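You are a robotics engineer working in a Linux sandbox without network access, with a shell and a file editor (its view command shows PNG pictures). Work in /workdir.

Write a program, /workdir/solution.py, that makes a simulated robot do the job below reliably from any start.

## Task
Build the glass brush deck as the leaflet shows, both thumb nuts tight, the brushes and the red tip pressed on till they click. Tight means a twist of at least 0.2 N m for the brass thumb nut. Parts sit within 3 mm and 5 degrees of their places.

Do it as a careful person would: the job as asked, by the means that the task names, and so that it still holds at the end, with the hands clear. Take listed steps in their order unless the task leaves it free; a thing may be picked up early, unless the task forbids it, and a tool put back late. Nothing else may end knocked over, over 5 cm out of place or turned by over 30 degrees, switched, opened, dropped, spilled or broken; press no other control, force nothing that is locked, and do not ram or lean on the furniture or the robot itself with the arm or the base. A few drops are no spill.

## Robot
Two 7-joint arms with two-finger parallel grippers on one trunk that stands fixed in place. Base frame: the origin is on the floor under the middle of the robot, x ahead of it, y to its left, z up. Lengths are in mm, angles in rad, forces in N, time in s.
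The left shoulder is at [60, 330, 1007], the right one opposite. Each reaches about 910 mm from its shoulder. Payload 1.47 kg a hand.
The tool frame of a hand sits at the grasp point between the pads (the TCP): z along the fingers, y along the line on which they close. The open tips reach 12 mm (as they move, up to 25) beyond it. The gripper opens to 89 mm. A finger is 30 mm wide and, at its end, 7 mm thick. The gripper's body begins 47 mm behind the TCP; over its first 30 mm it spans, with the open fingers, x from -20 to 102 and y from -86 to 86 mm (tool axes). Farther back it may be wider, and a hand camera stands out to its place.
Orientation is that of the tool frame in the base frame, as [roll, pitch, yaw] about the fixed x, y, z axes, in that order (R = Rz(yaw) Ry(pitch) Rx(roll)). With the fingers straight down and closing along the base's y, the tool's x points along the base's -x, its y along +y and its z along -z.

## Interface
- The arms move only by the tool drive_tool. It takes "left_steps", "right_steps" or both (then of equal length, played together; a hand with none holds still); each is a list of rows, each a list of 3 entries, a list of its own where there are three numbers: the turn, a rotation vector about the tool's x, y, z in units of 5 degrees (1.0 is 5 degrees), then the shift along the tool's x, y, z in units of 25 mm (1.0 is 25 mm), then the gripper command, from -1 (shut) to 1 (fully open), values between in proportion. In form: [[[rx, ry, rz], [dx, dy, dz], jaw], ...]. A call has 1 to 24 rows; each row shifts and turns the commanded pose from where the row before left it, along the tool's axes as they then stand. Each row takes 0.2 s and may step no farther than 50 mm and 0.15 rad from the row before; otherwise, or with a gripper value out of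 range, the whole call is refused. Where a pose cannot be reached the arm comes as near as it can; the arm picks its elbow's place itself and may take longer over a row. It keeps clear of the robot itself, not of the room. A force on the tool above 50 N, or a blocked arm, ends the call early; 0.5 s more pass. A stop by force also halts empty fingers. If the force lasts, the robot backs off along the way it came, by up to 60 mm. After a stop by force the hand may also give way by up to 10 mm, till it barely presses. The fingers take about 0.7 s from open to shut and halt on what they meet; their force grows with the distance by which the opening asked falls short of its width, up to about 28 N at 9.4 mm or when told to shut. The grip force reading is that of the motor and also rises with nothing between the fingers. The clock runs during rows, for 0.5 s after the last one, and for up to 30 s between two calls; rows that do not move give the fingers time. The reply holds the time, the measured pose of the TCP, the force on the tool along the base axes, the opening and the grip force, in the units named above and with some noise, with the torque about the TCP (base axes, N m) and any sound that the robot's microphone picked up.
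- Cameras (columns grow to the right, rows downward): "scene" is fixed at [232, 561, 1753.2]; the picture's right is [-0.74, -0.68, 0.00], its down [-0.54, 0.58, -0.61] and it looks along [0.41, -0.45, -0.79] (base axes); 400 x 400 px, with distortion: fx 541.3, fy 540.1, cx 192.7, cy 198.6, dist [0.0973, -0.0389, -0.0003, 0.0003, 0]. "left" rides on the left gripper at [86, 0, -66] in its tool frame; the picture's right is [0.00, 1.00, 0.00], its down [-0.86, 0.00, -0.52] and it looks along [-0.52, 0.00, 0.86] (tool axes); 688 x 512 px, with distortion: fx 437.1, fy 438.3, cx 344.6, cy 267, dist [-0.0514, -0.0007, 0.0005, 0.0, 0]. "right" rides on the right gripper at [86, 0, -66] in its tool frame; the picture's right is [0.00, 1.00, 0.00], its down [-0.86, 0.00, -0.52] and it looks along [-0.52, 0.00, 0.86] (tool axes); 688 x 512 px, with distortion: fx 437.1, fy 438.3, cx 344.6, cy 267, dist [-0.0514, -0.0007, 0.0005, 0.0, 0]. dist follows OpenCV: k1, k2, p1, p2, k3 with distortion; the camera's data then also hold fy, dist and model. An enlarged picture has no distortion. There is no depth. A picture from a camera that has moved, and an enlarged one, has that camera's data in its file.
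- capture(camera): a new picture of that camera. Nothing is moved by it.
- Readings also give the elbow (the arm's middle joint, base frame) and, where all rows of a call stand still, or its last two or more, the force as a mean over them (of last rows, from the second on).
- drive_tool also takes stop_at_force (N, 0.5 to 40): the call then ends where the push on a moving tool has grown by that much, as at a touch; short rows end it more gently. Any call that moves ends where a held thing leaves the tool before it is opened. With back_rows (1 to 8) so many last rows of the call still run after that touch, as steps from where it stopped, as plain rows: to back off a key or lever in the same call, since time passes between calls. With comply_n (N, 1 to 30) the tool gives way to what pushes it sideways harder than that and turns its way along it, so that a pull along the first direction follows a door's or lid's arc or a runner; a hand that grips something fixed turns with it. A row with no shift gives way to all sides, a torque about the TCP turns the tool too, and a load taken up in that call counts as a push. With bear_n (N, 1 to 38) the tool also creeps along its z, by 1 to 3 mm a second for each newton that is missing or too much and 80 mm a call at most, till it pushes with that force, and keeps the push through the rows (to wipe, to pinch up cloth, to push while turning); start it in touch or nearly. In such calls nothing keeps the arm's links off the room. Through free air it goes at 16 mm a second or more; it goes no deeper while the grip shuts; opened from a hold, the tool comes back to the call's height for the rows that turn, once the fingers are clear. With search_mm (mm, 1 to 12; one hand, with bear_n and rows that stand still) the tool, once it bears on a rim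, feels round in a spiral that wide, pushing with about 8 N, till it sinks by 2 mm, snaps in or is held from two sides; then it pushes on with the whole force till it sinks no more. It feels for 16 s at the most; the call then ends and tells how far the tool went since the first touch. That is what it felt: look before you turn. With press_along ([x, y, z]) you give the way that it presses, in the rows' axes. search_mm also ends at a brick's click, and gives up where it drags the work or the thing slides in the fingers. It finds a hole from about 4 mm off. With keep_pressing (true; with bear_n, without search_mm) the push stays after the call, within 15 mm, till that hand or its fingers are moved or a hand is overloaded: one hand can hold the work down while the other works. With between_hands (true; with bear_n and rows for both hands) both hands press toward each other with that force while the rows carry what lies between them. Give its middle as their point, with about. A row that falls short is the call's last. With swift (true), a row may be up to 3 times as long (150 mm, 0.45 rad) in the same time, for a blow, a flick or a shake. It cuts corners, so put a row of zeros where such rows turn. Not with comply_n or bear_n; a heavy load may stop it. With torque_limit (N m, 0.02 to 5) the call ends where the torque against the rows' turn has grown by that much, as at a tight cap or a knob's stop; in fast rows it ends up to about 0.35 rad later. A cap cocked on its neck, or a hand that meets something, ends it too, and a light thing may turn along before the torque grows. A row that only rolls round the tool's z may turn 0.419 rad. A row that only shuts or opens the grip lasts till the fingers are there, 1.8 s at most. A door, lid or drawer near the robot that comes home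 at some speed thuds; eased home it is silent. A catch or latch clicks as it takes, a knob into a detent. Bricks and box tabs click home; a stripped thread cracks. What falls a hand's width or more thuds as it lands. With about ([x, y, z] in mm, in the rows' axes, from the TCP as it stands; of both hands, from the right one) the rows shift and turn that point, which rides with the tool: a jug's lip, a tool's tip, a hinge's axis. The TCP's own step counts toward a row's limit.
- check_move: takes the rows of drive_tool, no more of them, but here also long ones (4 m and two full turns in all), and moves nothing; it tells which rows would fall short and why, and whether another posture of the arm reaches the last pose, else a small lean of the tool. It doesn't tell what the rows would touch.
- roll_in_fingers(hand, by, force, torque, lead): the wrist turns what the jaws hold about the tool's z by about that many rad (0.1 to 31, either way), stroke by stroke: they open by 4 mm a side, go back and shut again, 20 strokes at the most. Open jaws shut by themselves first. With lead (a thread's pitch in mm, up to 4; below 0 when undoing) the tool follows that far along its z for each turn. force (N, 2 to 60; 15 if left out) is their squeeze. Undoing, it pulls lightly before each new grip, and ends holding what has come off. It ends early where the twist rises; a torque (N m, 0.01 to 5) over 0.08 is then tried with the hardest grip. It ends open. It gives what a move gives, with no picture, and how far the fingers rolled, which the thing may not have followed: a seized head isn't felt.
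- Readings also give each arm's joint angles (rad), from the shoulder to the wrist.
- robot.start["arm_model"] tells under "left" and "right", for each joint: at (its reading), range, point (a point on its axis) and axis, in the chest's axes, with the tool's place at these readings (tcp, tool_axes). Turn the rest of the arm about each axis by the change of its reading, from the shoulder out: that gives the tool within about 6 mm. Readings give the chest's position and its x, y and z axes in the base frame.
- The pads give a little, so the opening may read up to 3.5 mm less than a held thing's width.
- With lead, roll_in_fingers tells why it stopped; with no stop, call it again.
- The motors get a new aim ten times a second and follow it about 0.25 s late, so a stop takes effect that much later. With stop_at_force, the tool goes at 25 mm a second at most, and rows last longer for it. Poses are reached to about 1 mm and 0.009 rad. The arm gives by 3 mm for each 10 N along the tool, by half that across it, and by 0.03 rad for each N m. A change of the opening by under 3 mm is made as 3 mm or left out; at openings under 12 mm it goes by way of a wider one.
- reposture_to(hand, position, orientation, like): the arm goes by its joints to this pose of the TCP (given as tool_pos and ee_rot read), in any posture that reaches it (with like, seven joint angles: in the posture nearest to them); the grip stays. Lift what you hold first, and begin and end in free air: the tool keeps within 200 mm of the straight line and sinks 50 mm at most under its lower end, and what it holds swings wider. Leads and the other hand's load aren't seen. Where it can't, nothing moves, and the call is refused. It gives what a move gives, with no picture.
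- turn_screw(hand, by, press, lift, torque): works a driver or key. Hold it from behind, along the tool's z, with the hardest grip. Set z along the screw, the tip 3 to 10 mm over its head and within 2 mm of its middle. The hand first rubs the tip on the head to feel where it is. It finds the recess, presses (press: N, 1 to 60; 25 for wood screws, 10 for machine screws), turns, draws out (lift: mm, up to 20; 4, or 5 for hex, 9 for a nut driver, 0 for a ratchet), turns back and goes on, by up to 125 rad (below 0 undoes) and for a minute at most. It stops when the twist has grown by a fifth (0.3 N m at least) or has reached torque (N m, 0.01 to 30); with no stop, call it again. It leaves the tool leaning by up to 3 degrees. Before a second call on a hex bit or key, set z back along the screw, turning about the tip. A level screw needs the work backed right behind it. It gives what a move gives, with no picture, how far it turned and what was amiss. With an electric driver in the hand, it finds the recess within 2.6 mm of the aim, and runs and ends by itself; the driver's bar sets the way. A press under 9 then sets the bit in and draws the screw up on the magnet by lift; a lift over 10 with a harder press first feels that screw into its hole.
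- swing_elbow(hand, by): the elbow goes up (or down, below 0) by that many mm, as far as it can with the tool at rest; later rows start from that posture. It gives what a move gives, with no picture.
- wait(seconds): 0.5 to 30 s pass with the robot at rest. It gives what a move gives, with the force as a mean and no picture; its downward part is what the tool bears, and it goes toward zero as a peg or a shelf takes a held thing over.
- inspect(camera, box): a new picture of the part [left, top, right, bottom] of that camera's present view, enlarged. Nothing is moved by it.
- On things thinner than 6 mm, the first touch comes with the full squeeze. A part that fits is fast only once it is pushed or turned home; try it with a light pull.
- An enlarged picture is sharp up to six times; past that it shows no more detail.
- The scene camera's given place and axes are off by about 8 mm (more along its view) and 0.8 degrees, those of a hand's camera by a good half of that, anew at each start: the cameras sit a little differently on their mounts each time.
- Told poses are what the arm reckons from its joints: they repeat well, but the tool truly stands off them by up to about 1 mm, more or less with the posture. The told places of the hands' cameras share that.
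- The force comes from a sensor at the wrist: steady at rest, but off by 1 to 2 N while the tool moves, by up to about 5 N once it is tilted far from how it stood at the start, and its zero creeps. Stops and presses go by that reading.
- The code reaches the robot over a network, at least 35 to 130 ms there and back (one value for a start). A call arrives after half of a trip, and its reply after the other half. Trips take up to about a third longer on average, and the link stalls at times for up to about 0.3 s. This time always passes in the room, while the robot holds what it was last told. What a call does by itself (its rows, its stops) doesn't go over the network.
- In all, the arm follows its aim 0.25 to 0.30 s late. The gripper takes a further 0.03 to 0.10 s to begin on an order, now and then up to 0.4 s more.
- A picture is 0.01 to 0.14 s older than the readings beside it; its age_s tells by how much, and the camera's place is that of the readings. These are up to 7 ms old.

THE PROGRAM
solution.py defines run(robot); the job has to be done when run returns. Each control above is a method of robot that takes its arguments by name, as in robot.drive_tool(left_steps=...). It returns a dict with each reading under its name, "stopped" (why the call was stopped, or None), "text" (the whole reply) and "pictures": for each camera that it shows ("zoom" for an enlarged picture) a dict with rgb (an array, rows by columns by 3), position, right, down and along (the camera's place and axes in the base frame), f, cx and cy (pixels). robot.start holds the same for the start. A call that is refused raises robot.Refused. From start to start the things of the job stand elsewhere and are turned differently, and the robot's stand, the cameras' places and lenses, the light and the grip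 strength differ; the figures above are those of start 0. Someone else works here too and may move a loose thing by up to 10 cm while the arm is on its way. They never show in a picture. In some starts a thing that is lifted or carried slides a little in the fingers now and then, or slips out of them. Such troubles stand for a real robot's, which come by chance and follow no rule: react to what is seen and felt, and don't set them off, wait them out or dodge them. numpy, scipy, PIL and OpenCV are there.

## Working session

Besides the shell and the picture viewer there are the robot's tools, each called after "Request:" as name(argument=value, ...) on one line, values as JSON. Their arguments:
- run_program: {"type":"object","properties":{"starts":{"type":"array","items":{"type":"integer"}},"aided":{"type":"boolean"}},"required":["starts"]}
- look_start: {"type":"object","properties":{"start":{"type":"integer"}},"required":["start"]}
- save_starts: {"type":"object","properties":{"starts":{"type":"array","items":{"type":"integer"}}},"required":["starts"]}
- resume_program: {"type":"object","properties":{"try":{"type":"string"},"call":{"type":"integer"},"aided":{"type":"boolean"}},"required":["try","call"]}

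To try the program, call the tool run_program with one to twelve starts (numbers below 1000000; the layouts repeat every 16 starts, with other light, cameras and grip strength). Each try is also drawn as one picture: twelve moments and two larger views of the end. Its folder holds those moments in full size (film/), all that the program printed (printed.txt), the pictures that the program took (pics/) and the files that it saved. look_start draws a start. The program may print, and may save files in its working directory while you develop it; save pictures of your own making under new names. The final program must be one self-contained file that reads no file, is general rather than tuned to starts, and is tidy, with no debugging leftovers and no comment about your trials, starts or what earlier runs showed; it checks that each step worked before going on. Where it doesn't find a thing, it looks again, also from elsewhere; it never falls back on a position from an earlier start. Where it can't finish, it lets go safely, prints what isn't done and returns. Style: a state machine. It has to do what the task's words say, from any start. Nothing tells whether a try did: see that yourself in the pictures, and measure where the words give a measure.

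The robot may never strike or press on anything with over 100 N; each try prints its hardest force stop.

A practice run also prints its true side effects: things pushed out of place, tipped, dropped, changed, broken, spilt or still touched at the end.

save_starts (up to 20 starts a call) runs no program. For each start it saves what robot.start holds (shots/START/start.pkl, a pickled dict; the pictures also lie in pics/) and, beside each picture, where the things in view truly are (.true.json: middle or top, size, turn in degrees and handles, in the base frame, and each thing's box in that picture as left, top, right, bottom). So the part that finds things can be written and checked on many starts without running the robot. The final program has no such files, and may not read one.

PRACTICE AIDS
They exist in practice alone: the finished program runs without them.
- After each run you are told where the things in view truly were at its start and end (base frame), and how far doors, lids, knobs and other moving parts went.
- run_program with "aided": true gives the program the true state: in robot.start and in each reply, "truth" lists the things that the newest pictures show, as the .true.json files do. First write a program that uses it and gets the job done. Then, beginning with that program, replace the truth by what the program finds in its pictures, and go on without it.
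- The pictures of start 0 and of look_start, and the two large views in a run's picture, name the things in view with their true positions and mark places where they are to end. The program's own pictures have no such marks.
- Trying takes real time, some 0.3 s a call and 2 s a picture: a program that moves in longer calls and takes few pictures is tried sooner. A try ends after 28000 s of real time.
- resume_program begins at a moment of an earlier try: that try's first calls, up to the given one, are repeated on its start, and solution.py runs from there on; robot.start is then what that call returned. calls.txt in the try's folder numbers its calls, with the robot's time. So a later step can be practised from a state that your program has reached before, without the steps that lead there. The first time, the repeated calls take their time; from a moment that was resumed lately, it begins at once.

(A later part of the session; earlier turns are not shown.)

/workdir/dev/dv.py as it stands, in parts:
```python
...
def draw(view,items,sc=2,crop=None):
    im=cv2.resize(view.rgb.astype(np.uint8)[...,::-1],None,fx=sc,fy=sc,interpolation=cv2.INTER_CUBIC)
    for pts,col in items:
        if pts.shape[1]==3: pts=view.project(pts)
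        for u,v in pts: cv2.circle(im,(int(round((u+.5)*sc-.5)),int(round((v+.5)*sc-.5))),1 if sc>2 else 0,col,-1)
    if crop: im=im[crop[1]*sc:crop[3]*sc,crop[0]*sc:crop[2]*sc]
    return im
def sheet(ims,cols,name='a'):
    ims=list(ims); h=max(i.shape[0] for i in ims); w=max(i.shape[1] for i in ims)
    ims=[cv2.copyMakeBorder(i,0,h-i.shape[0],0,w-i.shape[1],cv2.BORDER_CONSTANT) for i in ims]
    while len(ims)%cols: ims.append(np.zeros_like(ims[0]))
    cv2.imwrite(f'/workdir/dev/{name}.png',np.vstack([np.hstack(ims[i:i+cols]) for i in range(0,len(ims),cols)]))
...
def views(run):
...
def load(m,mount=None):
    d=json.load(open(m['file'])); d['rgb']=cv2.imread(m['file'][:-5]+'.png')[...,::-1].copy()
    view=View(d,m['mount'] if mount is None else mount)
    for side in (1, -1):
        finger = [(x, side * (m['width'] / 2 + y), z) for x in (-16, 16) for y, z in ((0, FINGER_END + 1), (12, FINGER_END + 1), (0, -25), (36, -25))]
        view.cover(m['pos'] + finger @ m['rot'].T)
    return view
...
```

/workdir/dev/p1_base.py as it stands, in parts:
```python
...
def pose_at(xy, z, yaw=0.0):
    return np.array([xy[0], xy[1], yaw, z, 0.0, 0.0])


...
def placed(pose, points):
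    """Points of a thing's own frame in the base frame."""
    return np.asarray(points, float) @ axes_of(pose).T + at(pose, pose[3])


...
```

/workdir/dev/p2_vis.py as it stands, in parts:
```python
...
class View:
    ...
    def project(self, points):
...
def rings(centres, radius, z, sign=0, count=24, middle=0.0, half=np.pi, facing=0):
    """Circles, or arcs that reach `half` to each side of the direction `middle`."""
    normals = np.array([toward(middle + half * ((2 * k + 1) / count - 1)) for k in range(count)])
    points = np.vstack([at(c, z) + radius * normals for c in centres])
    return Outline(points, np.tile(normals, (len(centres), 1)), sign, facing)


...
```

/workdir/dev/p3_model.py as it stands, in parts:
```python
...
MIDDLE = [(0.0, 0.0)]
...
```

Request:
resume_program(try="030_start25", call=46)

```text
start 25: the program ran to its end; ended at 72 s after 6 calls; force stops 2, the hardest at 51 N; side effects: none; picture: runs/034_start25/film.png
truly, at the start (base frame, mm): brush deck case middle [712.0, -47.0, 774.0], turned -96.0 degrees; orange drive wheel middle [663.0, 293.0, 758.0], turned -92.0 degrees; white drive wheel middle [666.0, 382.0, 758.0], turned -92.0 degrees; white drive wheel middle [661.0, 204.0, 758.0], turned -92.0 degrees; white drive wheel middle [588.0, 340.0, 758.0], turned -92.0 degrees; white drive wheel middle [585.0, 251.0, 758.0], turned -92.0 degrees; deck plate middle [783.0, 289.0, 767.0], turned -92.0 degrees; tall black glass brush middle [729.0, -264.0, 814.0], turned -87.0 degrees; short blue glass brush middle [647.0, -225.0, 799.0], turned -87.0 degrees; short blue glass brush middle [651.0, -313.0, 799.0], turned -87.0 degrees; short blue glass brush middle [655.0, -401.0, 799.0],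 turned -87.0 degrees; short blue glass brush middle [733.0, -354.0, 799.0], turned -87.0 degrees; red brush tip middle [571.0, -317.0, 760.0], turned -87.0 degrees; brass thumb nut middle [568.0, -247.0, 756.0], turned -87.0 degrees; brass thumb nut middle [574.0, -386.0, 756.0], turned -87.0 degrees; brush board middle [706.0, -310.0, 753.0], turned -87.0 degrees
truly, at the end (base frame, mm): brush deck case middle [712.0, -47.0, 774.0], turned -96.0 degrees; orange drive wheel middle [663.0, 293.0, 758.0], turned -92.0 degrees; white drive wheel middle [666.0, 382.0, 758.0], turned -92.0 degrees; white drive wheel middle [661.0, 204.0, 758.0], turned -92.0 degrees; white drive wheel middle [588.0, 340.0, 758.0], turned -92.0 degrees; white drive wheel middle [585.0, 251.0, 758.0], turned -92.0 degrees; deck plate middle [783.0, 289.0, 767.0], turned -92.0 degrees; tall black glass brush middle [685.0, -288.0, 814.0], turned -78.0 degrees; short blue glass brush middle [598.0, -263.0, 799.0], turned -78.0 degrees; short blue glass brush middle [617.0, -349.0, 799.0], turned -78.0 degrees; short blue glass brush middle [635.0, -435.0, 799.0], turned -78.0 degrees; short blue glass brush middle [704.0, -376.0, 799.0], turned -78.0 degrees; red brush tip middle [537.0, -367.0, 760.0], turned -78.0 degrees; brass thumb nut middle [538.0, -320.0, 756.0], turned -89.0 degrees; brass thumb nut middle [553.0, -435.0, 756.0], turned -78.0 degrees; brush board middle [670.0, -337.0, 753.0], turned -78.0 degrees
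```

```bash
cd /workdir/dev; cat > t13.py <<'EOF'
from dv import *
V=views('034'); ims=[]
def prof(p): return np.vstack([rings(MIDDLE,r,z,0,40).points for z,r in p])
for m,(t,p,h) in zip(V,[((568.3,-247),[(0,8.5),(5,13.1),(15,13.1)],55),((571,-317),[(0,14),(12,14),(18,11),(23,4)],55),((647,-225),[(0,11),(12,24.5),(82,24.5),(101,9)],110)]):
    v=load(m); pts=placed(pose_at(t,748),prof(p)); c=v.project(pts).mean(0).astype(int); sc=4 if h<100 else 2
    ims.append(draw(v,[(pts,(0,255,0))],sc,(c[0]-h,max(0,c[1]-h),c[0]+h,c[1]+h)))
sheet(ims,3)
EOF
python3 t13.py
```

```text
(no output)
```

View /workdir/dev/a.png

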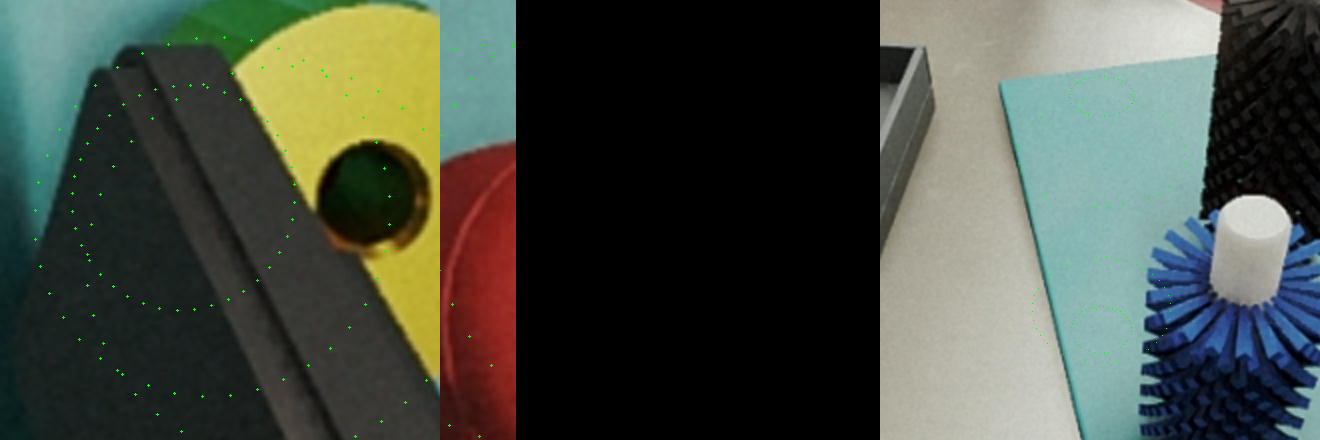

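```bash
cd /workdir/dev; ls; cat build.sh; wc -l p*.py x_dev.py; cat p1_base.py
```

```text
M.pkl
a.png
b.png
build.sh
c.png
d.png
dv.py
kin.py
lib0.py
m1.py
mont.py
old
p1_base.py
p2_vis.py
p3_model.py
p4_job.py
scenes.png
t1.py
t10.py
t11.py
t12.py
t13.py
t14.py
t2.py
t3.py
t4.py
t5.py
t6.py
t7.py
t8.py
t9.py
v0.py
x006.npy
x1.py
x10.py
x11.py
x12.py
x13.py
x14.py
x15.py
x16.py
x17.py
x18.py
x2.py
x3.py
x4.py
x5.py
x6.py
x7.py
x8.py
x9.py
x_common.py
x_dev.py
x_tmp.py
#!/bin/bash
cd /workdir/dev; cat p[0-9]_*.py "$@" > ../solution.py; python3 -m py_compile ../solution.py
  231 p1_base.py
  203 p2_vis.py
   67 p3_model.py
  487 p4_job.py
   42 x_dev.py
 1030 total
"""Builds the glass brush deck: five wheels, the plate, two nuts, the tall brush, its tip and four short brushes."""
from collections import namedtuple

import cv2
import numpy as np
from scipy.optimize import least_squares
from scipy.sparse.csgraph import shortest_path
from scipy.spatial.transform import Rotation

UP = np.array([0.0, 0.0, 1.0])
SHOULDER = {'left': np.array([60.0, 330.0]), 'right': np.array([60.0, -330.0])}
CAMERA_AT = np.array([86.0, 0.0, -66.0])
LEAN = 0.545  # with the fingers leaning so far, the hand's camera looks straight down
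FINGER_END = 25.0
CORNER = np.array([-15.0, 0.0, FINGER_END])  # the lowest edge of leaning fingers
FULL_OPENING = 89.0
UPRIGHT_REACH, REACH_PER_LEAN, LEANING_REACH = 712.0, 260.0, 820.0


# ---------------------------------------------------------------- geometry
# A pose is x, y, yaw, the height of the thing's foot, and its tilt about x and y.

def turn(vector):
    return Rotation.from_rotvec(vector).as_matrix()


def turn_between(a, b):
    """Rotation vector, in the axes of a, that takes a to b."""
    return Rotation.from_matrix(a.T @ b).as_rotvec()


def attitude(heading, lean=LEAN):
    """Tool axes with level jaws, the fingers leaning towards `heading`, the camera on that side."""
    return turn(UP * heading) @ np.diag([1.0, -1.0, -1.0]) @ turn([0.0, lean, 0.0])


def at(xy, z):
    return np.array([xy[0], xy[1], z], float)


def toward(heading):
    return np.array([np.cos(heading), np.sin(heading), 0.0])


def apart(a, b):
    return float(np.hypot(a[0] - b[0], a[1] - b[1]))


def wrap(angle, period=2 * np.pi):
    return (angle + period / 2) % period - period / 2


def pose_at(xy, z, yaw=0.0):
    return np.array([xy[0], xy[1], yaw, z, 0.0, 0.0])


def axes_of(pose):
    return turn([pose[4], pose[5], 0.0]) @ turn(UP * pose[2])


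def placed(pose, points):
    """Points of a thing's own frame in the base frame."""
    return np.asarray(points, float) @ axes_of(pose).T + at(pose, pose[3])


def plain(values):
    return [float(v) for v in values]


def route(start, goal, posts, shoulder, margin=72.0):
    """Corners of a short level way from start to goal that keeps off the posts, or None."""
    ring = np.array([toward(a)[:2] for a in np.arange(12) * np.pi / 6])
    rooms = [min(margin, apart(post, start) - 1, apart(post, goal) - 1) for post in posts]
    corners = [post[:2] + (room + 8) * way for post, room in zip(posts, rooms) for way in ring]
    nodes = np.array([start[:2], goal[:2]] + [c for c in corners if apart(c, shoulder) < LEANING_REACH])
    legs = nodes[None] - nodes[:, None]
    lengths = np.linalg.norm(legs, axis=2) + 1e-6
    costs = lengths + 20.0
    for post, room in zip(posts, rooms):
        offset = (post[:2] - nodes)[:, None]
        share = np.clip(np.sum(offset * legs, 2) / lengths ** 2, 0, 1)
        costs[np.linalg.norm(offset - share[..., None] * legs, axis=2) < room] = np.inf
    before = shortest_path(costs, indices=1, return_predecessors=True)[1]
    way = [0]
    while way[-1] > 1 or len(way) == 1:
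        way.append(before[way[-1]])
    return nodes[way[1:]] if way[-1] == 1 else None


# ---------------------------------------------------------------- the arms

class Hand:
    """One arm with its gripper and camera."""

    def __init__(self, robot, side):
        self.robot, self.side, self.shoulder = robot, side, SHOULDER[side]
        self.mount = np.zeros(6)
        self.opening = FULL_OPENING
        self.aim = np.eye(3)
        self.grip = None
        self.parked = False
        self.sounds = ''
        self.read(robot.start)

    def read(self, reply):
        self.pos = np.array(reply[self.side + '_tool_pos'], float)
        self.rot = Rotation.from_euler('xyz', reply[self.side + '_ee_rot']).as_matrix()
        self.force = np.array(reply.get(self.side + '_mean force', reply[self.side + '_ft_force']), float)
        self.width = reply[self.side + '_gripper_width']
        self.sounds += str(reply.get('heard') or '')
        if np.linalg.norm(turn_between(self.aim, self.rot)) > 0.014:
            self.aim = self.rot
        self.parked = False
        watch(self, reply)  #dev
        return reply.get('stopped')

    def bearing(self, point):
        return float(np.arctan2(point[1] - self.shoulder[1], point[0] - self.shoulder[0]))

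    def row(self, shift=(0, 0, 0), spin=(0, 0, 0)):
        jaw = float(np.clip(2 * self.opening / FULL_OPENING - 1, -1, 1))
        return [plain(np.degrees(spin) / 5), plain(np.divide(shift, 25)), jaw]

    def drive(self, rows, **options):
        return self.read(self.robot.drive_tool(**{self.side + '_steps': rows}, **options))

    def go(self, pos, rot=None, step=35.0, **options):
        """Straight move; returns why it stopped, or None."""
        rot = self.aim if rot is None else rot
        shift, spin = np.asarray(pos, float) - self.pos, turn_between(self.aim, rot)
        count = int(max(1, np.ceil(np.linalg.norm(shift) / step), np.ceil(np.linalg.norm(spin) / 0.13)))
        rows = [self.row((self.aim @ turn(spin * k / count)).T @ shift / count, spin / count) for k in range(count)]
        rows.append(self.row())
        stopped = None
        while rows and not stopped:
            self.aim = rot
            stopped, rows = self.drive(rows[:24], **options), rows[24:]
        return stopped

    def settle(self, pos, point=(0, 0, 0)):
        """Trims the position until a point that rides with the tool is at `pos`."""
        for gain in (1.0, 0.7, 0.7, 0.7):
            error = pos - self.pos - self.rot @ point
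            if np.linalg.norm(error[:2]) < 0.5 and abs(error[2]) < 1.2:
                break
            self.go(self.pos + gain * error)

    def rise(self, z):
        if z > self.pos[2] + 2:
            self.go(at(self.pos, z))

    def reposture(self, pos, rot):
        """Goes to a pose by the joints, with the elbow up."""
        sign = 1 if self.side == 'right' else -1
        bearing, heading = self.bearing(pos), np.arctan2(rot[0, 1], -rot[1, 1])
        like = [sign * bearing, 0.3, 0.0, 1.9, 0.0, 0.6, sign * wrap(bearing - heading)]
        self.aim = rot
        self.read(self.robot.reposture_to(hand=self.side, position=plain(pos), like=plain(like),
                                          orientation=plain(Rotation.from_matrix(rot).as_euler('xyz'))))

    def set_jaws(self, opening):
        self.opening = opening
        self.drive([self.row()] * 3)

    def downward(self):
        """The way to push, in the tool's axes: slanted, because a loaded arm springs outwards."""
        way = self.rot.T @ (-UP - 0.3 * toward(self.bearing(self.pos)))
        return way / np.linalg.norm(way)

    def press(self, force, **options):
        self.drive([self.row()] * 10, bear_n=force, press_along=plain(self.downward()), **options)

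    def ease(self):
        """Takes a push off again; the arm springs by about a millimetre for each newton."""
        for _ in range(5):
            if self.force[2] > 3:
                self.drive([self.row(-self.downward() * min(self.force[2], 25))] + [self.row()] * 3)

    def tug(self):
        """Pulls lightly and tells whether the held thing stays down."""
        height, pull = self.pos[2], max(self.force[2], 0) + 4
        self.drive([self.row(-self.downward() * pull)] + [self.row()] * 3)
        fast = self.pos[2] - height < 1.5
        self.drive([self.row(self.downward() * 4)] + [self.row()] * 3)
        return fast

    def roll(self, by, **options):
        """Turns what is between the jaws; tells whether the twist reached the torque asked for."""
        return 'torque asked for' in str(self.read(self.robot.roll_in_fingers(hand=self.side, by=by, **options)))

    def hold(self, pose):
        """Notes where the held thing sits in the fingers."""
        self.grip = self.rot.T @ (at(pose, pose[3]) - self.pos), self.rot.T @ axes_of(pose)

    def held(self):
        """The present pose of the held thing."""
        foot, axes = self.pos + self.rot @ self.grip[0], self.rot @ self.grip[1]
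        yaw = np.arctan2(axes[1, 0], axes[0, 0])
        return np.r_[foot[:2], yaw, foot[2], turn_between(np.eye(3), axes @ turn(-UP * yaw))[:2]]

    def bring(self, pose, **options):
        """Moves the held thing to a pose."""
        rot = axes_of(pose) @ self.grip[1].T
        return self.go(at(pose, pose[3]) - rot @ self.grip[0], rot, **options)

    @staticmethod
    def viewpoint(target, height, heading):
        """The tool's pose that puts the camera so high over a point."""
        rot = attitude(heading)
        return target + UP * height - rot @ CAMERA_AT, rot

    def shape(self):
        """Points all over the gripper and its camera, in the tool's axes."""
        half = self.opening / 2
        slices = ((25, -15, 15, half, half + 7), (8, -15, 15, half, half + 12), (-10, -15, 15, half, half + 15),
                  (-25, -8, 8, half, half + 32), (-38, -22, 24, 0, half + 48), (-60, -25, 28, 0, half + 48),
                  (-50, 72, 102, 0, 16), (-80, -53, 102, 0, 20), (-100, -33, 33, 0, 55), (-145, -40, 40, 0, 50))
        return np.array([(x, side * y, z) for z, back, front, inner, outer in slices for side in (1, -1)
                         for x in np.linspace(back, front, 2 + (front - back) // 12)
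                         for y in np.linspace(inner, outer, 2 + int(outer - inner) // 12)])

    def look(self):
        view = View(self.robot.capture(camera=self.side)['pictures'][self.side], self.mount)
        for side in (1, -1):
            finger = [(x, side * (self.width / 2 + y), z) for x in (-16, 16)
                      for y, z in ((0, FINGER_END + 1), (12, FINGER_END + 1), (0, -25), (36, -25))]
            view.cover(self.pos + finger @ self.rot.T)
        keep(self, view)  #dev
        return view
```

```bash
cd /workdir/dev; cat p2_vis.py p3_model.py
```

```text
# ---------------------------------------------------------------- seeing

class View:
    """A picture and its camera, whose told place is corrected by `mount` (turn, shift)."""

    def __init__(self, picture, mount, clear=None):
        self.picture = picture
        self.rgb = picture['rgb'].astype(np.float32)
        self.clear = np.ones(self.rgb.shape[:2], np.uint8) if clear is None else clear
        self.clear[:4] = self.clear[-4:] = self.clear[:, :4] = self.clear[:, -4:] = 0
        self.focal = np.array([picture['f'], picture.get('fy', picture['f'])])
        self.centre = np.array([picture['cx'], picture['cy']])
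        self.dist = np.array(picture.get('dist', np.zeros(5)), float)
        self.remount(mount)

    def remount(self, mount):
        told = np.array([self.picture[k] for k in ('right', 'down', 'along')], float).T
        self.pos = np.array(self.picture['position'], float) + told @ mount[3:6]
        self.axes = told @ turn(mount[:3])
        return self

    def project(self, points):
        local = (np.asarray(points, float) - self.pos) @ self.axes
        depth = np.maximum(local[..., 2], 1.0)
        x, y = np.clip(local[..., 0] / depth, -1.5, 1.5), np.clip(local[..., 1] / depth, -1.5, 1.5)
        k1, k2, p1, p2, k3 = self.dist
        r2 = x * x + y * y
        radial = 1 + r2 * (k1 + r2 * (k2 + r2 * k3))
        bent = np.stack([x * radial + 2 * p1 * x * y + p2 * (r2 + 2 * x * x),
                         y * radial + 2 * p2 * x * y + p1 * (r2 + 2 * y * y)], -1)
        return bent * self.focal + self.centre

    def cover(self, points):
        """Marks what a solid with these corners hides."""
        cv2.fillConvexPoly(self.clear, cv2.convexHull(np.rint(self.project(points)).astype(np.int32)), 0)

    def shows(self, pixels):
        cells = np.clip(np.rint(pixels).astype(int), 0, np.array(self.clear.shape[::-1]) - 1)
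        return self.clear[cells[..., 1], cells[..., 0]] > 0

    def sample(self, pixels):
        grid = np.asarray(pixels, np.float32)
        return cv2.remap(self.rgb, grid[..., 0], grid[..., 1], cv2.INTER_LINEAR, borderMode=cv2.BORDER_REPLICATE)

    def colour(self, points):
        pixels = self.project(points)
        shown = self.shows(pixels)
        return np.median(self.sample(pixels[None])[0, shown if shown.any() else ~shown], 0) + 1.0

    def plan(self, centre, half, z, cell):
        """The picture laid on the level plane at height z: colours, what is in view, and each cell's place."""
        ticks = np.arange(-half, half + cell / 2, cell)
        gx, gy = np.meshgrid(centre[0] + ticks, centre[1] + ticks)
        grid = np.stack([gx, gy, np.full_like(gx, z)], -1)
        pixels = self.project(grid)
        return self.sample(pixels), self.shows(pixels), grid

    def edges(self, outline, pose, reach):
        """Looks across an outline for its edge: which points are in view, which have one, where, and the way across."""
        points, normals = outline.at(pose)
        pixels = self.project(points)
        along = self.project(points + np.cross(UP, normals) * 0.2) - pixels
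        along /= np.linalg.norm(along, axis=1, keepdims=True) + 1e-9
        across = np.stack([-along[:, 1], along[:, 0]], 1)
        across *= np.sign(np.sum(across * (self.project(points + normals * 0.2) - pixels), 1))[:, None]
        span = max(2.0, reach * self.focal[0] / np.linalg.norm(points - self.pos, axis=1).mean())
        steps = np.arange(-np.ceil(span) - 2, np.ceil(span) + 2.1, 0.5)
        line = pixels[:, None] + steps[None, :, None] * across[:, None]
        profile = sum(self.sample(line + k * along[:, None]) for k in (-1.0, 0.0, 1.0)) / 3
        profile = cv2.GaussianBlur(profile, (7, 1), 1.2)
        slope = profile[:, 2:] - profile[:, :-2]
        strength = np.linalg.norm(slope, axis=2) / np.sqrt(3)
        strength *= outline.sign[:, None] * slope.sum(2) >= 0
        before, here, after, steps = strength[:, :-2], strength[:, 1:-1], strength[:, 2:], steps[2:-2]
        peaks = np.where((here >= before) & (here > after) & (np.abs(steps) <= span), here, 0.0)
        best = np.argmax(np.sqrt(peaks) * np.exp(-0.5 * (steps / span) ** 2), 1)
        a, b, c = (v[np.arange(len(best)), best] for v in (before, here, after))
        offset = steps[best] + 0.25 * np.clip((a - c) / np.minimum(a - 2 * b + c, -1e-6), -1, 1)
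        seen = self.shows(pixels) & (outline.facing * np.sum(normals * (self.pos - points), 1) >= 0)
        found = seen & (peaks[np.arange(len(best)), best] > 2.5)
        return seen, found, pixels + offset[:, None] * across, across


class Outline:
    """Level edges of a thing, as points with outward normals.

    sign: brighter (+1) or darker (-1) outside. facing: seen only where it faces the camera (+1) or faces away (-1).
    """

    def __init__(self, points, normals, sign=0, facing=0):
        self.points, self.normals = np.asarray(points, float), np.asarray(normals, float)
        self.sign, self.facing = (np.broadcast_to(v, len(self.points)).astype(float) for v in (sign, facing))

    def __add__(self, other):
        return Outline(*(np.concatenate([getattr(self, k), getattr(other, k)])
                         for k in ('points', 'normals', 'sign', 'facing')))

    def at(self, pose):
        return placed(pose, self.points), self.normals @ axes_of(pose).T


def rings(centres, radius, z, sign=0, count=24, middle=0.0, half=np.pi, facing=0):
    """Circles, or arcs that reach `half` to each side of the direction `middle`."""
    normals = np.array([toward(middle + half * ((2 * k + 1) / count - 1)) for k in range(count)])
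    points = np.vstack([at(c, z) + radius * normals for c in centres])
    return Outline(points, np.tile(normals, (len(centres), 1)), sign, facing)


def box(half_x, half_y, z, sign=0, facing=0, centre=(0, 0), sides=range(4), margin=5.0, gap=3.0):
    """A rectangle's sides, counted from +x by quarter turns."""
    points, normals = [], []
    for side in sides:
        out = toward(side * np.pi / 2)
        reach, half = (half_y, half_x) if side % 2 else (half_x, half_y)
        for s in np.linspace(margin - half, half - margin, max(4, int(2 * (half - margin) / gap))):
            points.append(at(centre, z) + reach * out + s * np.cross(UP, out))
            normals.append(out)
    return Outline(points, normals, sign, facing)


def search(view, outline, guess, half, yaws=(0.0,), cell=1.0, count=1):
    """Best places (score, pose) of an outline within `half` of `guess`, by the directions of edges."""
    level = np.median(outline.points[:, 2])
    flat = np.abs(outline.points[:, 2] - level) < 13
    pad = int(np.ceil(np.linalg.norm(outline.points[:, :2], axis=1).max() / cell)) + 1
    rgb, shown, grid = view.plan(guess, (int(half / cell) + pad) * cell, level + guess[3], cell)
    rgb = cv2.GaussianBlur(rgb, (0, 0), 0.9)
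    gx, gy = cv2.Sobel(rgb, -1, 1, 0) / 8, cv2.Sobel(rgb, -1, 0, 1) / 8
    energy = (gx * gx + gy * gy).mean(2) + 16.0
    field = np.dstack([(gx * gx - gy * gy).mean(2) / energy, (2 * gx * gy).mean(2) / energy,
                       gx.mean(2) / np.sqrt(energy), gy.mean(2) / np.sqrt(energy)]) * shown[..., None]
    sign, scores = outline.sign[flat], []
    for yaw in yaws:
        points, n = (v[flat] for v in outline.at(pose_at((0, 0), 0, yaw)))
        weights = np.stack([(n[:, 0] ** 2 - n[:, 1] ** 2) * (sign == 0), 2 * n[:, 0] * n[:, 1] * (sign == 0),
                            n[:, 0] * sign, n[:, 1] * sign], 1) / len(n)
        kernel = np.zeros((2 * pad + 1, 2 * pad + 1, 4), np.float32)
        cells = np.rint(points[:, :2] / cell).astype(int) + pad
        np.add.at(kernel, (cells[:, 1], cells[:, 0]), weights)
        scores.append(cv2.matchTemplate(field.astype(np.float32), kernel, cv2.TM_CCORR))
    which, score = np.argmax(scores, 0), np.max(scores, 0)
    places = []
    for _ in range(count):
        row, col = np.unravel_index(np.argmax(score), score.shape)
        places.append((float(score[row, col]), pose_at(grid[row + pad, col + pad], guess[3], yaws[which[row, col]])))
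        cv2.circle(score, (int(col), int(row)), int(16 / cell), -1.0, -1)
    return places


def gaps(view, outline, pose, edges):
    _, found, pixels, across = edges
    return np.sum((view.project(placed(pose, outline.points[found])) - pixels[found]) * across[found], 1)


def fit(views, outline, pose, free=(0, 1), reaches=(3.0, 1.5, 1.0)):
    """Draws an outline onto the pictures' edges. Gives the share of its visible length that matches, and the pose."""
    unit = np.diag([1.0, 1.0, 0.01, 1.0, 0.02, 0.02])[list(free)]

    def misfits(change):
        return np.concatenate([gaps(view, outline, pose + change @ unit, e) for view, e in zip(views, edges)])

    for reach in reaches:
        edges = [view.edges(outline, pose, reach) for view in views]
        if min(e[1].sum() for e in edges) < 10:
            return 0.0, pose
        change = least_squares(lambda c: np.r_[misfits(c), 0.05 * c], np.zeros(len(free)),
                               loss='cauchy', f_scale=0.35 * reach + 0.2).x
        pose = pose + change @ unit
    scale = views[0].focal[0] / np.linalg.norm(placed(pose, outline.points).mean(0) - views[0].pos)
    matches = np.sum(np.abs(misfits(np.zeros(len(free)))) < max(0.45 * scale, 0.8))
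    return float(matches / sum(max(e[0].sum(), 0.25 * len(outline.points)) for e in edges)), pose


def best_of(results):
    return max(results, key=lambda result: result[0])


def pin_down(view, outline, guess, rises=(0.0,)):
    """Share and exact pose of a large thing near `guess`; its height is free if several `rises` are to be tried."""
    free = (0, 1, 2, 3) if len(rises) > 1 else (0, 1, 2)
    yaws = guess[2] + np.radians(np.arange(-2.4, 2.5, 0.8))
    _, pose = best_of([search(view, outline, pose_at(guess, guess[3] + rise), 7, yaws, 0.8)[0] for rise in rises])
    return best_of([fit([view], outline, start, free, (1.8, 1.2, 1.0)) for start in (pose, guess)])


def solve_mount(views, outline, poses, mount=(0,) * 6):
    """From several views of one thing: the camera's correction, the thing's pose, and each view's share."""
    unit = np.array([0.002] * 3 + [1.0] * 5 + [0.01])
    state = np.r_[mount, np.median(poses, 0)[:3]] / unit
    edges = [view.edges(outline, pose, 1.2) for view, pose in zip(views, poses)]

    def misfits(x):
        x = x * unit
        return [gaps(v.remount(x[:6]), outline, pose_at(x[6:8], 0, x[8]), e) for v, e in zip(views, edges)]

    for soft in (4.0, 1.0, 0.5):
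        state = least_squares(lambda x: np.concatenate(misfits(x) + [0.05 * x[:6]]), state,
                              loss='cauchy', f_scale=soft).x
    shares = [np.sum(np.abs(gap) < 1.2) / max(e[0].sum(), 1) for gap, e in zip(misfits(state), edges)]
    state = state * unit
    return state[:6], pose_at(state[6:8], 0, state[8]), shares


# ---------------------------------------------------------------- the kit
# The case's own x is along its short side. Its outlines carry true heights, those of parts start at the foot.

MIDDLE = [(0.0, 0.0)]
CORNERS = [(42.0, 42.0), (-42.0, 42.0), (42.0, -42.0), (-42.0, -42.0)]
STUDS = [(0.0, -78.0), (0.0, 78.0)]
TABS = [(-66.0, 0.0), (66.0, 0.0)]
TABLE_Z, BOARD_Z, WHEEL_Z, RIM_Z, DECK_Z, BRUSH_Z, STUD_Z, SPINDLE_Z = 740, 748, 758, 778, 781, 784, 797, 808
ALL_YAWS = np.radians(np.arange(-90, 90, 2.0))


def tab_outline(z):
    left, right = (box(6, 14, z + 19, 1, -1, tab, margin=2, gap=1.5) + box(6, 14, z, 1, 1, tab, margin=2, gap=1.5)
                   for tab in TABS)
    return left + right


RIM = box(81.8, 93.8, RIM_Z - 0.4)
OPEN_CASE = RIM + box(78.2, 90.2, RIM_Z - 0.4, 1) + rings(STUDS, 9.0, RIM_Z, 0, 20)
SHUT_CASE = (RIM + box(78.2, 90.2, RIM_Z - 0.4, 1, sides=(0, 2)) + box(74, 92, DECK_Z, -1, sides=(0, 2))
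             + tab_outline(DECK_Z))
BOLTED_CASE = SHUT_CASE + rings(STUDS, 13.1, DECK_Z + 15, 0, 32) + rings(STUDS, 3.8, DECK_Z + 15, 1, 16)
CASE_BULK = ([(x, y, 24, DECK_Z) for x in np.linspace(-62, 62, 4) for y in np.linspace(-74, 74, 5)]
             + [(*place, 7, SPINDLE_Z) for place in MIDDLE + CORNERS] + [(*place, 14, 800) for place in STUDS + TABS])

# outline: as seen from above. in_hand: as seen between the jaws. patch: where its colour shows.
# pinch: height of the fingers' lowest edge over the foot. width: what the jaws read on it.
Part = namedtuple('Part', 'name outline in_hand patch colour radius height pinch width')


def wheel(name, colour):
    outline = rings(MIDDLE, 28.6, 7, 1, 48) + rings(MIDDLE, 25.4, 8, -1, 48) + rings(MIDDLE, 4.3, 19, 1, 20)
    return Part(name, outline, outline, rings(MIDDLE, 20, 8).points, colour, 29, 20, 10, 22)


def brush(name, colour, height):
    stem = rings(MIDDLE, 8.82, height - 1.5, -1, 40, facing=-1) + rings(MIDDLE, 9, height - 19, -1, 12, facing=1)
    lowest_bristles = rings(MIDDLE, 24.5, 21, 0, 32, 0, 0.9)
    return Part(name, stem, lowest_bristles, rings(MIDDLE, 15, height - 20).points, colour, 26, height, height - 15, 18)


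NUT_OUTLINE = rings(MIDDLE, 13.1, 15, 0, 32) + rings(MIDDLE, 3.8, 15, 1, 16)
PLATE_OUTLINE = box(74, 92, 3) + rings(MIDDLE + CORNERS, 4.5, 3, 1, 16) + rings(STUDS, 3.5, 3, 1, 12)
ORANGE = wheel('orange wheel', lambda r, g, b: r > 1.6 * b)
WHITE = wheel('white wheel', lambda r, g, b: r < 1.4 * b and g < 1.3 * r)
PLATE = Part('deck plate', PLATE_OUTLINE, PLATE_OUTLINE, rings(MIDDLE, 25, 3).points,
             lambda r, g, b: g < 1.3 * r, 118, 22, 5, 28)
NUT = Part('thumb nut', NUT_OUTLINE, NUT_OUTLINE, rings(MIDDLE, 8.5, 15).points,
           lambda r, g, b: 0.8 * g < r < 1.8 * g and r > 0.85 * b, 14, 15, 2.5, 26)
TALL = brush('tall black brush', lambda r, g, b: max(r, g, b) < 130 and b < 1.5 * r, 131)
SHORT = brush('short blue brush', lambda r, g, b: b > 1.6 * r and b > 1.2 * g, 101)
TIP = Part('red tip', rings(MIDDLE, 14.1, 12, 0, 32),
           rings(MIDDLE, 13.9, 1, 0, 16, 0, 1.0) + rings(MIDDLE, 14.5, 14.5, 0, 16, np.pi, 1.0),
           rings(MIDDLE, 8.5, 18).points, lambda r, g, b: r > 1.8 * g and r > 1.8 * b, 15, 23, 4, 28)

# place: in the case's frame. entry: the top of what it goes on. seat: where its foot comes to rest.
# finish: the state that makes it fast.
Step = namedtuple('Step', 'part place entry seat finish')
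STEPS = ([Step(ORANGE, MIDDLE[0], SPINDLE_Z, WHEEL_Z, 'release')]
         + [Step(WHITE, place, SPINDLE_Z, WHEEL_Z, 'release') for place in CORNERS]
         + [Step(PLATE, MIDDLE[0], SPINDLE_Z, RIM_Z, 'release')]
         + [Step(NUT, place, STUD_Z, DECK_Z + 7, 'release') for place in STUDS]
         + [Step(TALL, MIDDLE[0], SPINDLE_Z, BRUSH_Z, 'click')]
         + [Step(TIP, MIDDLE[0], BRUSH_Z + TALL.height, BRUSH_Z + TALL.height - 11, 'click')]
         + [Step(SHORT, place, SPINDLE_Z, BRUSH_Z, 'click') for place in CORNERS])
```

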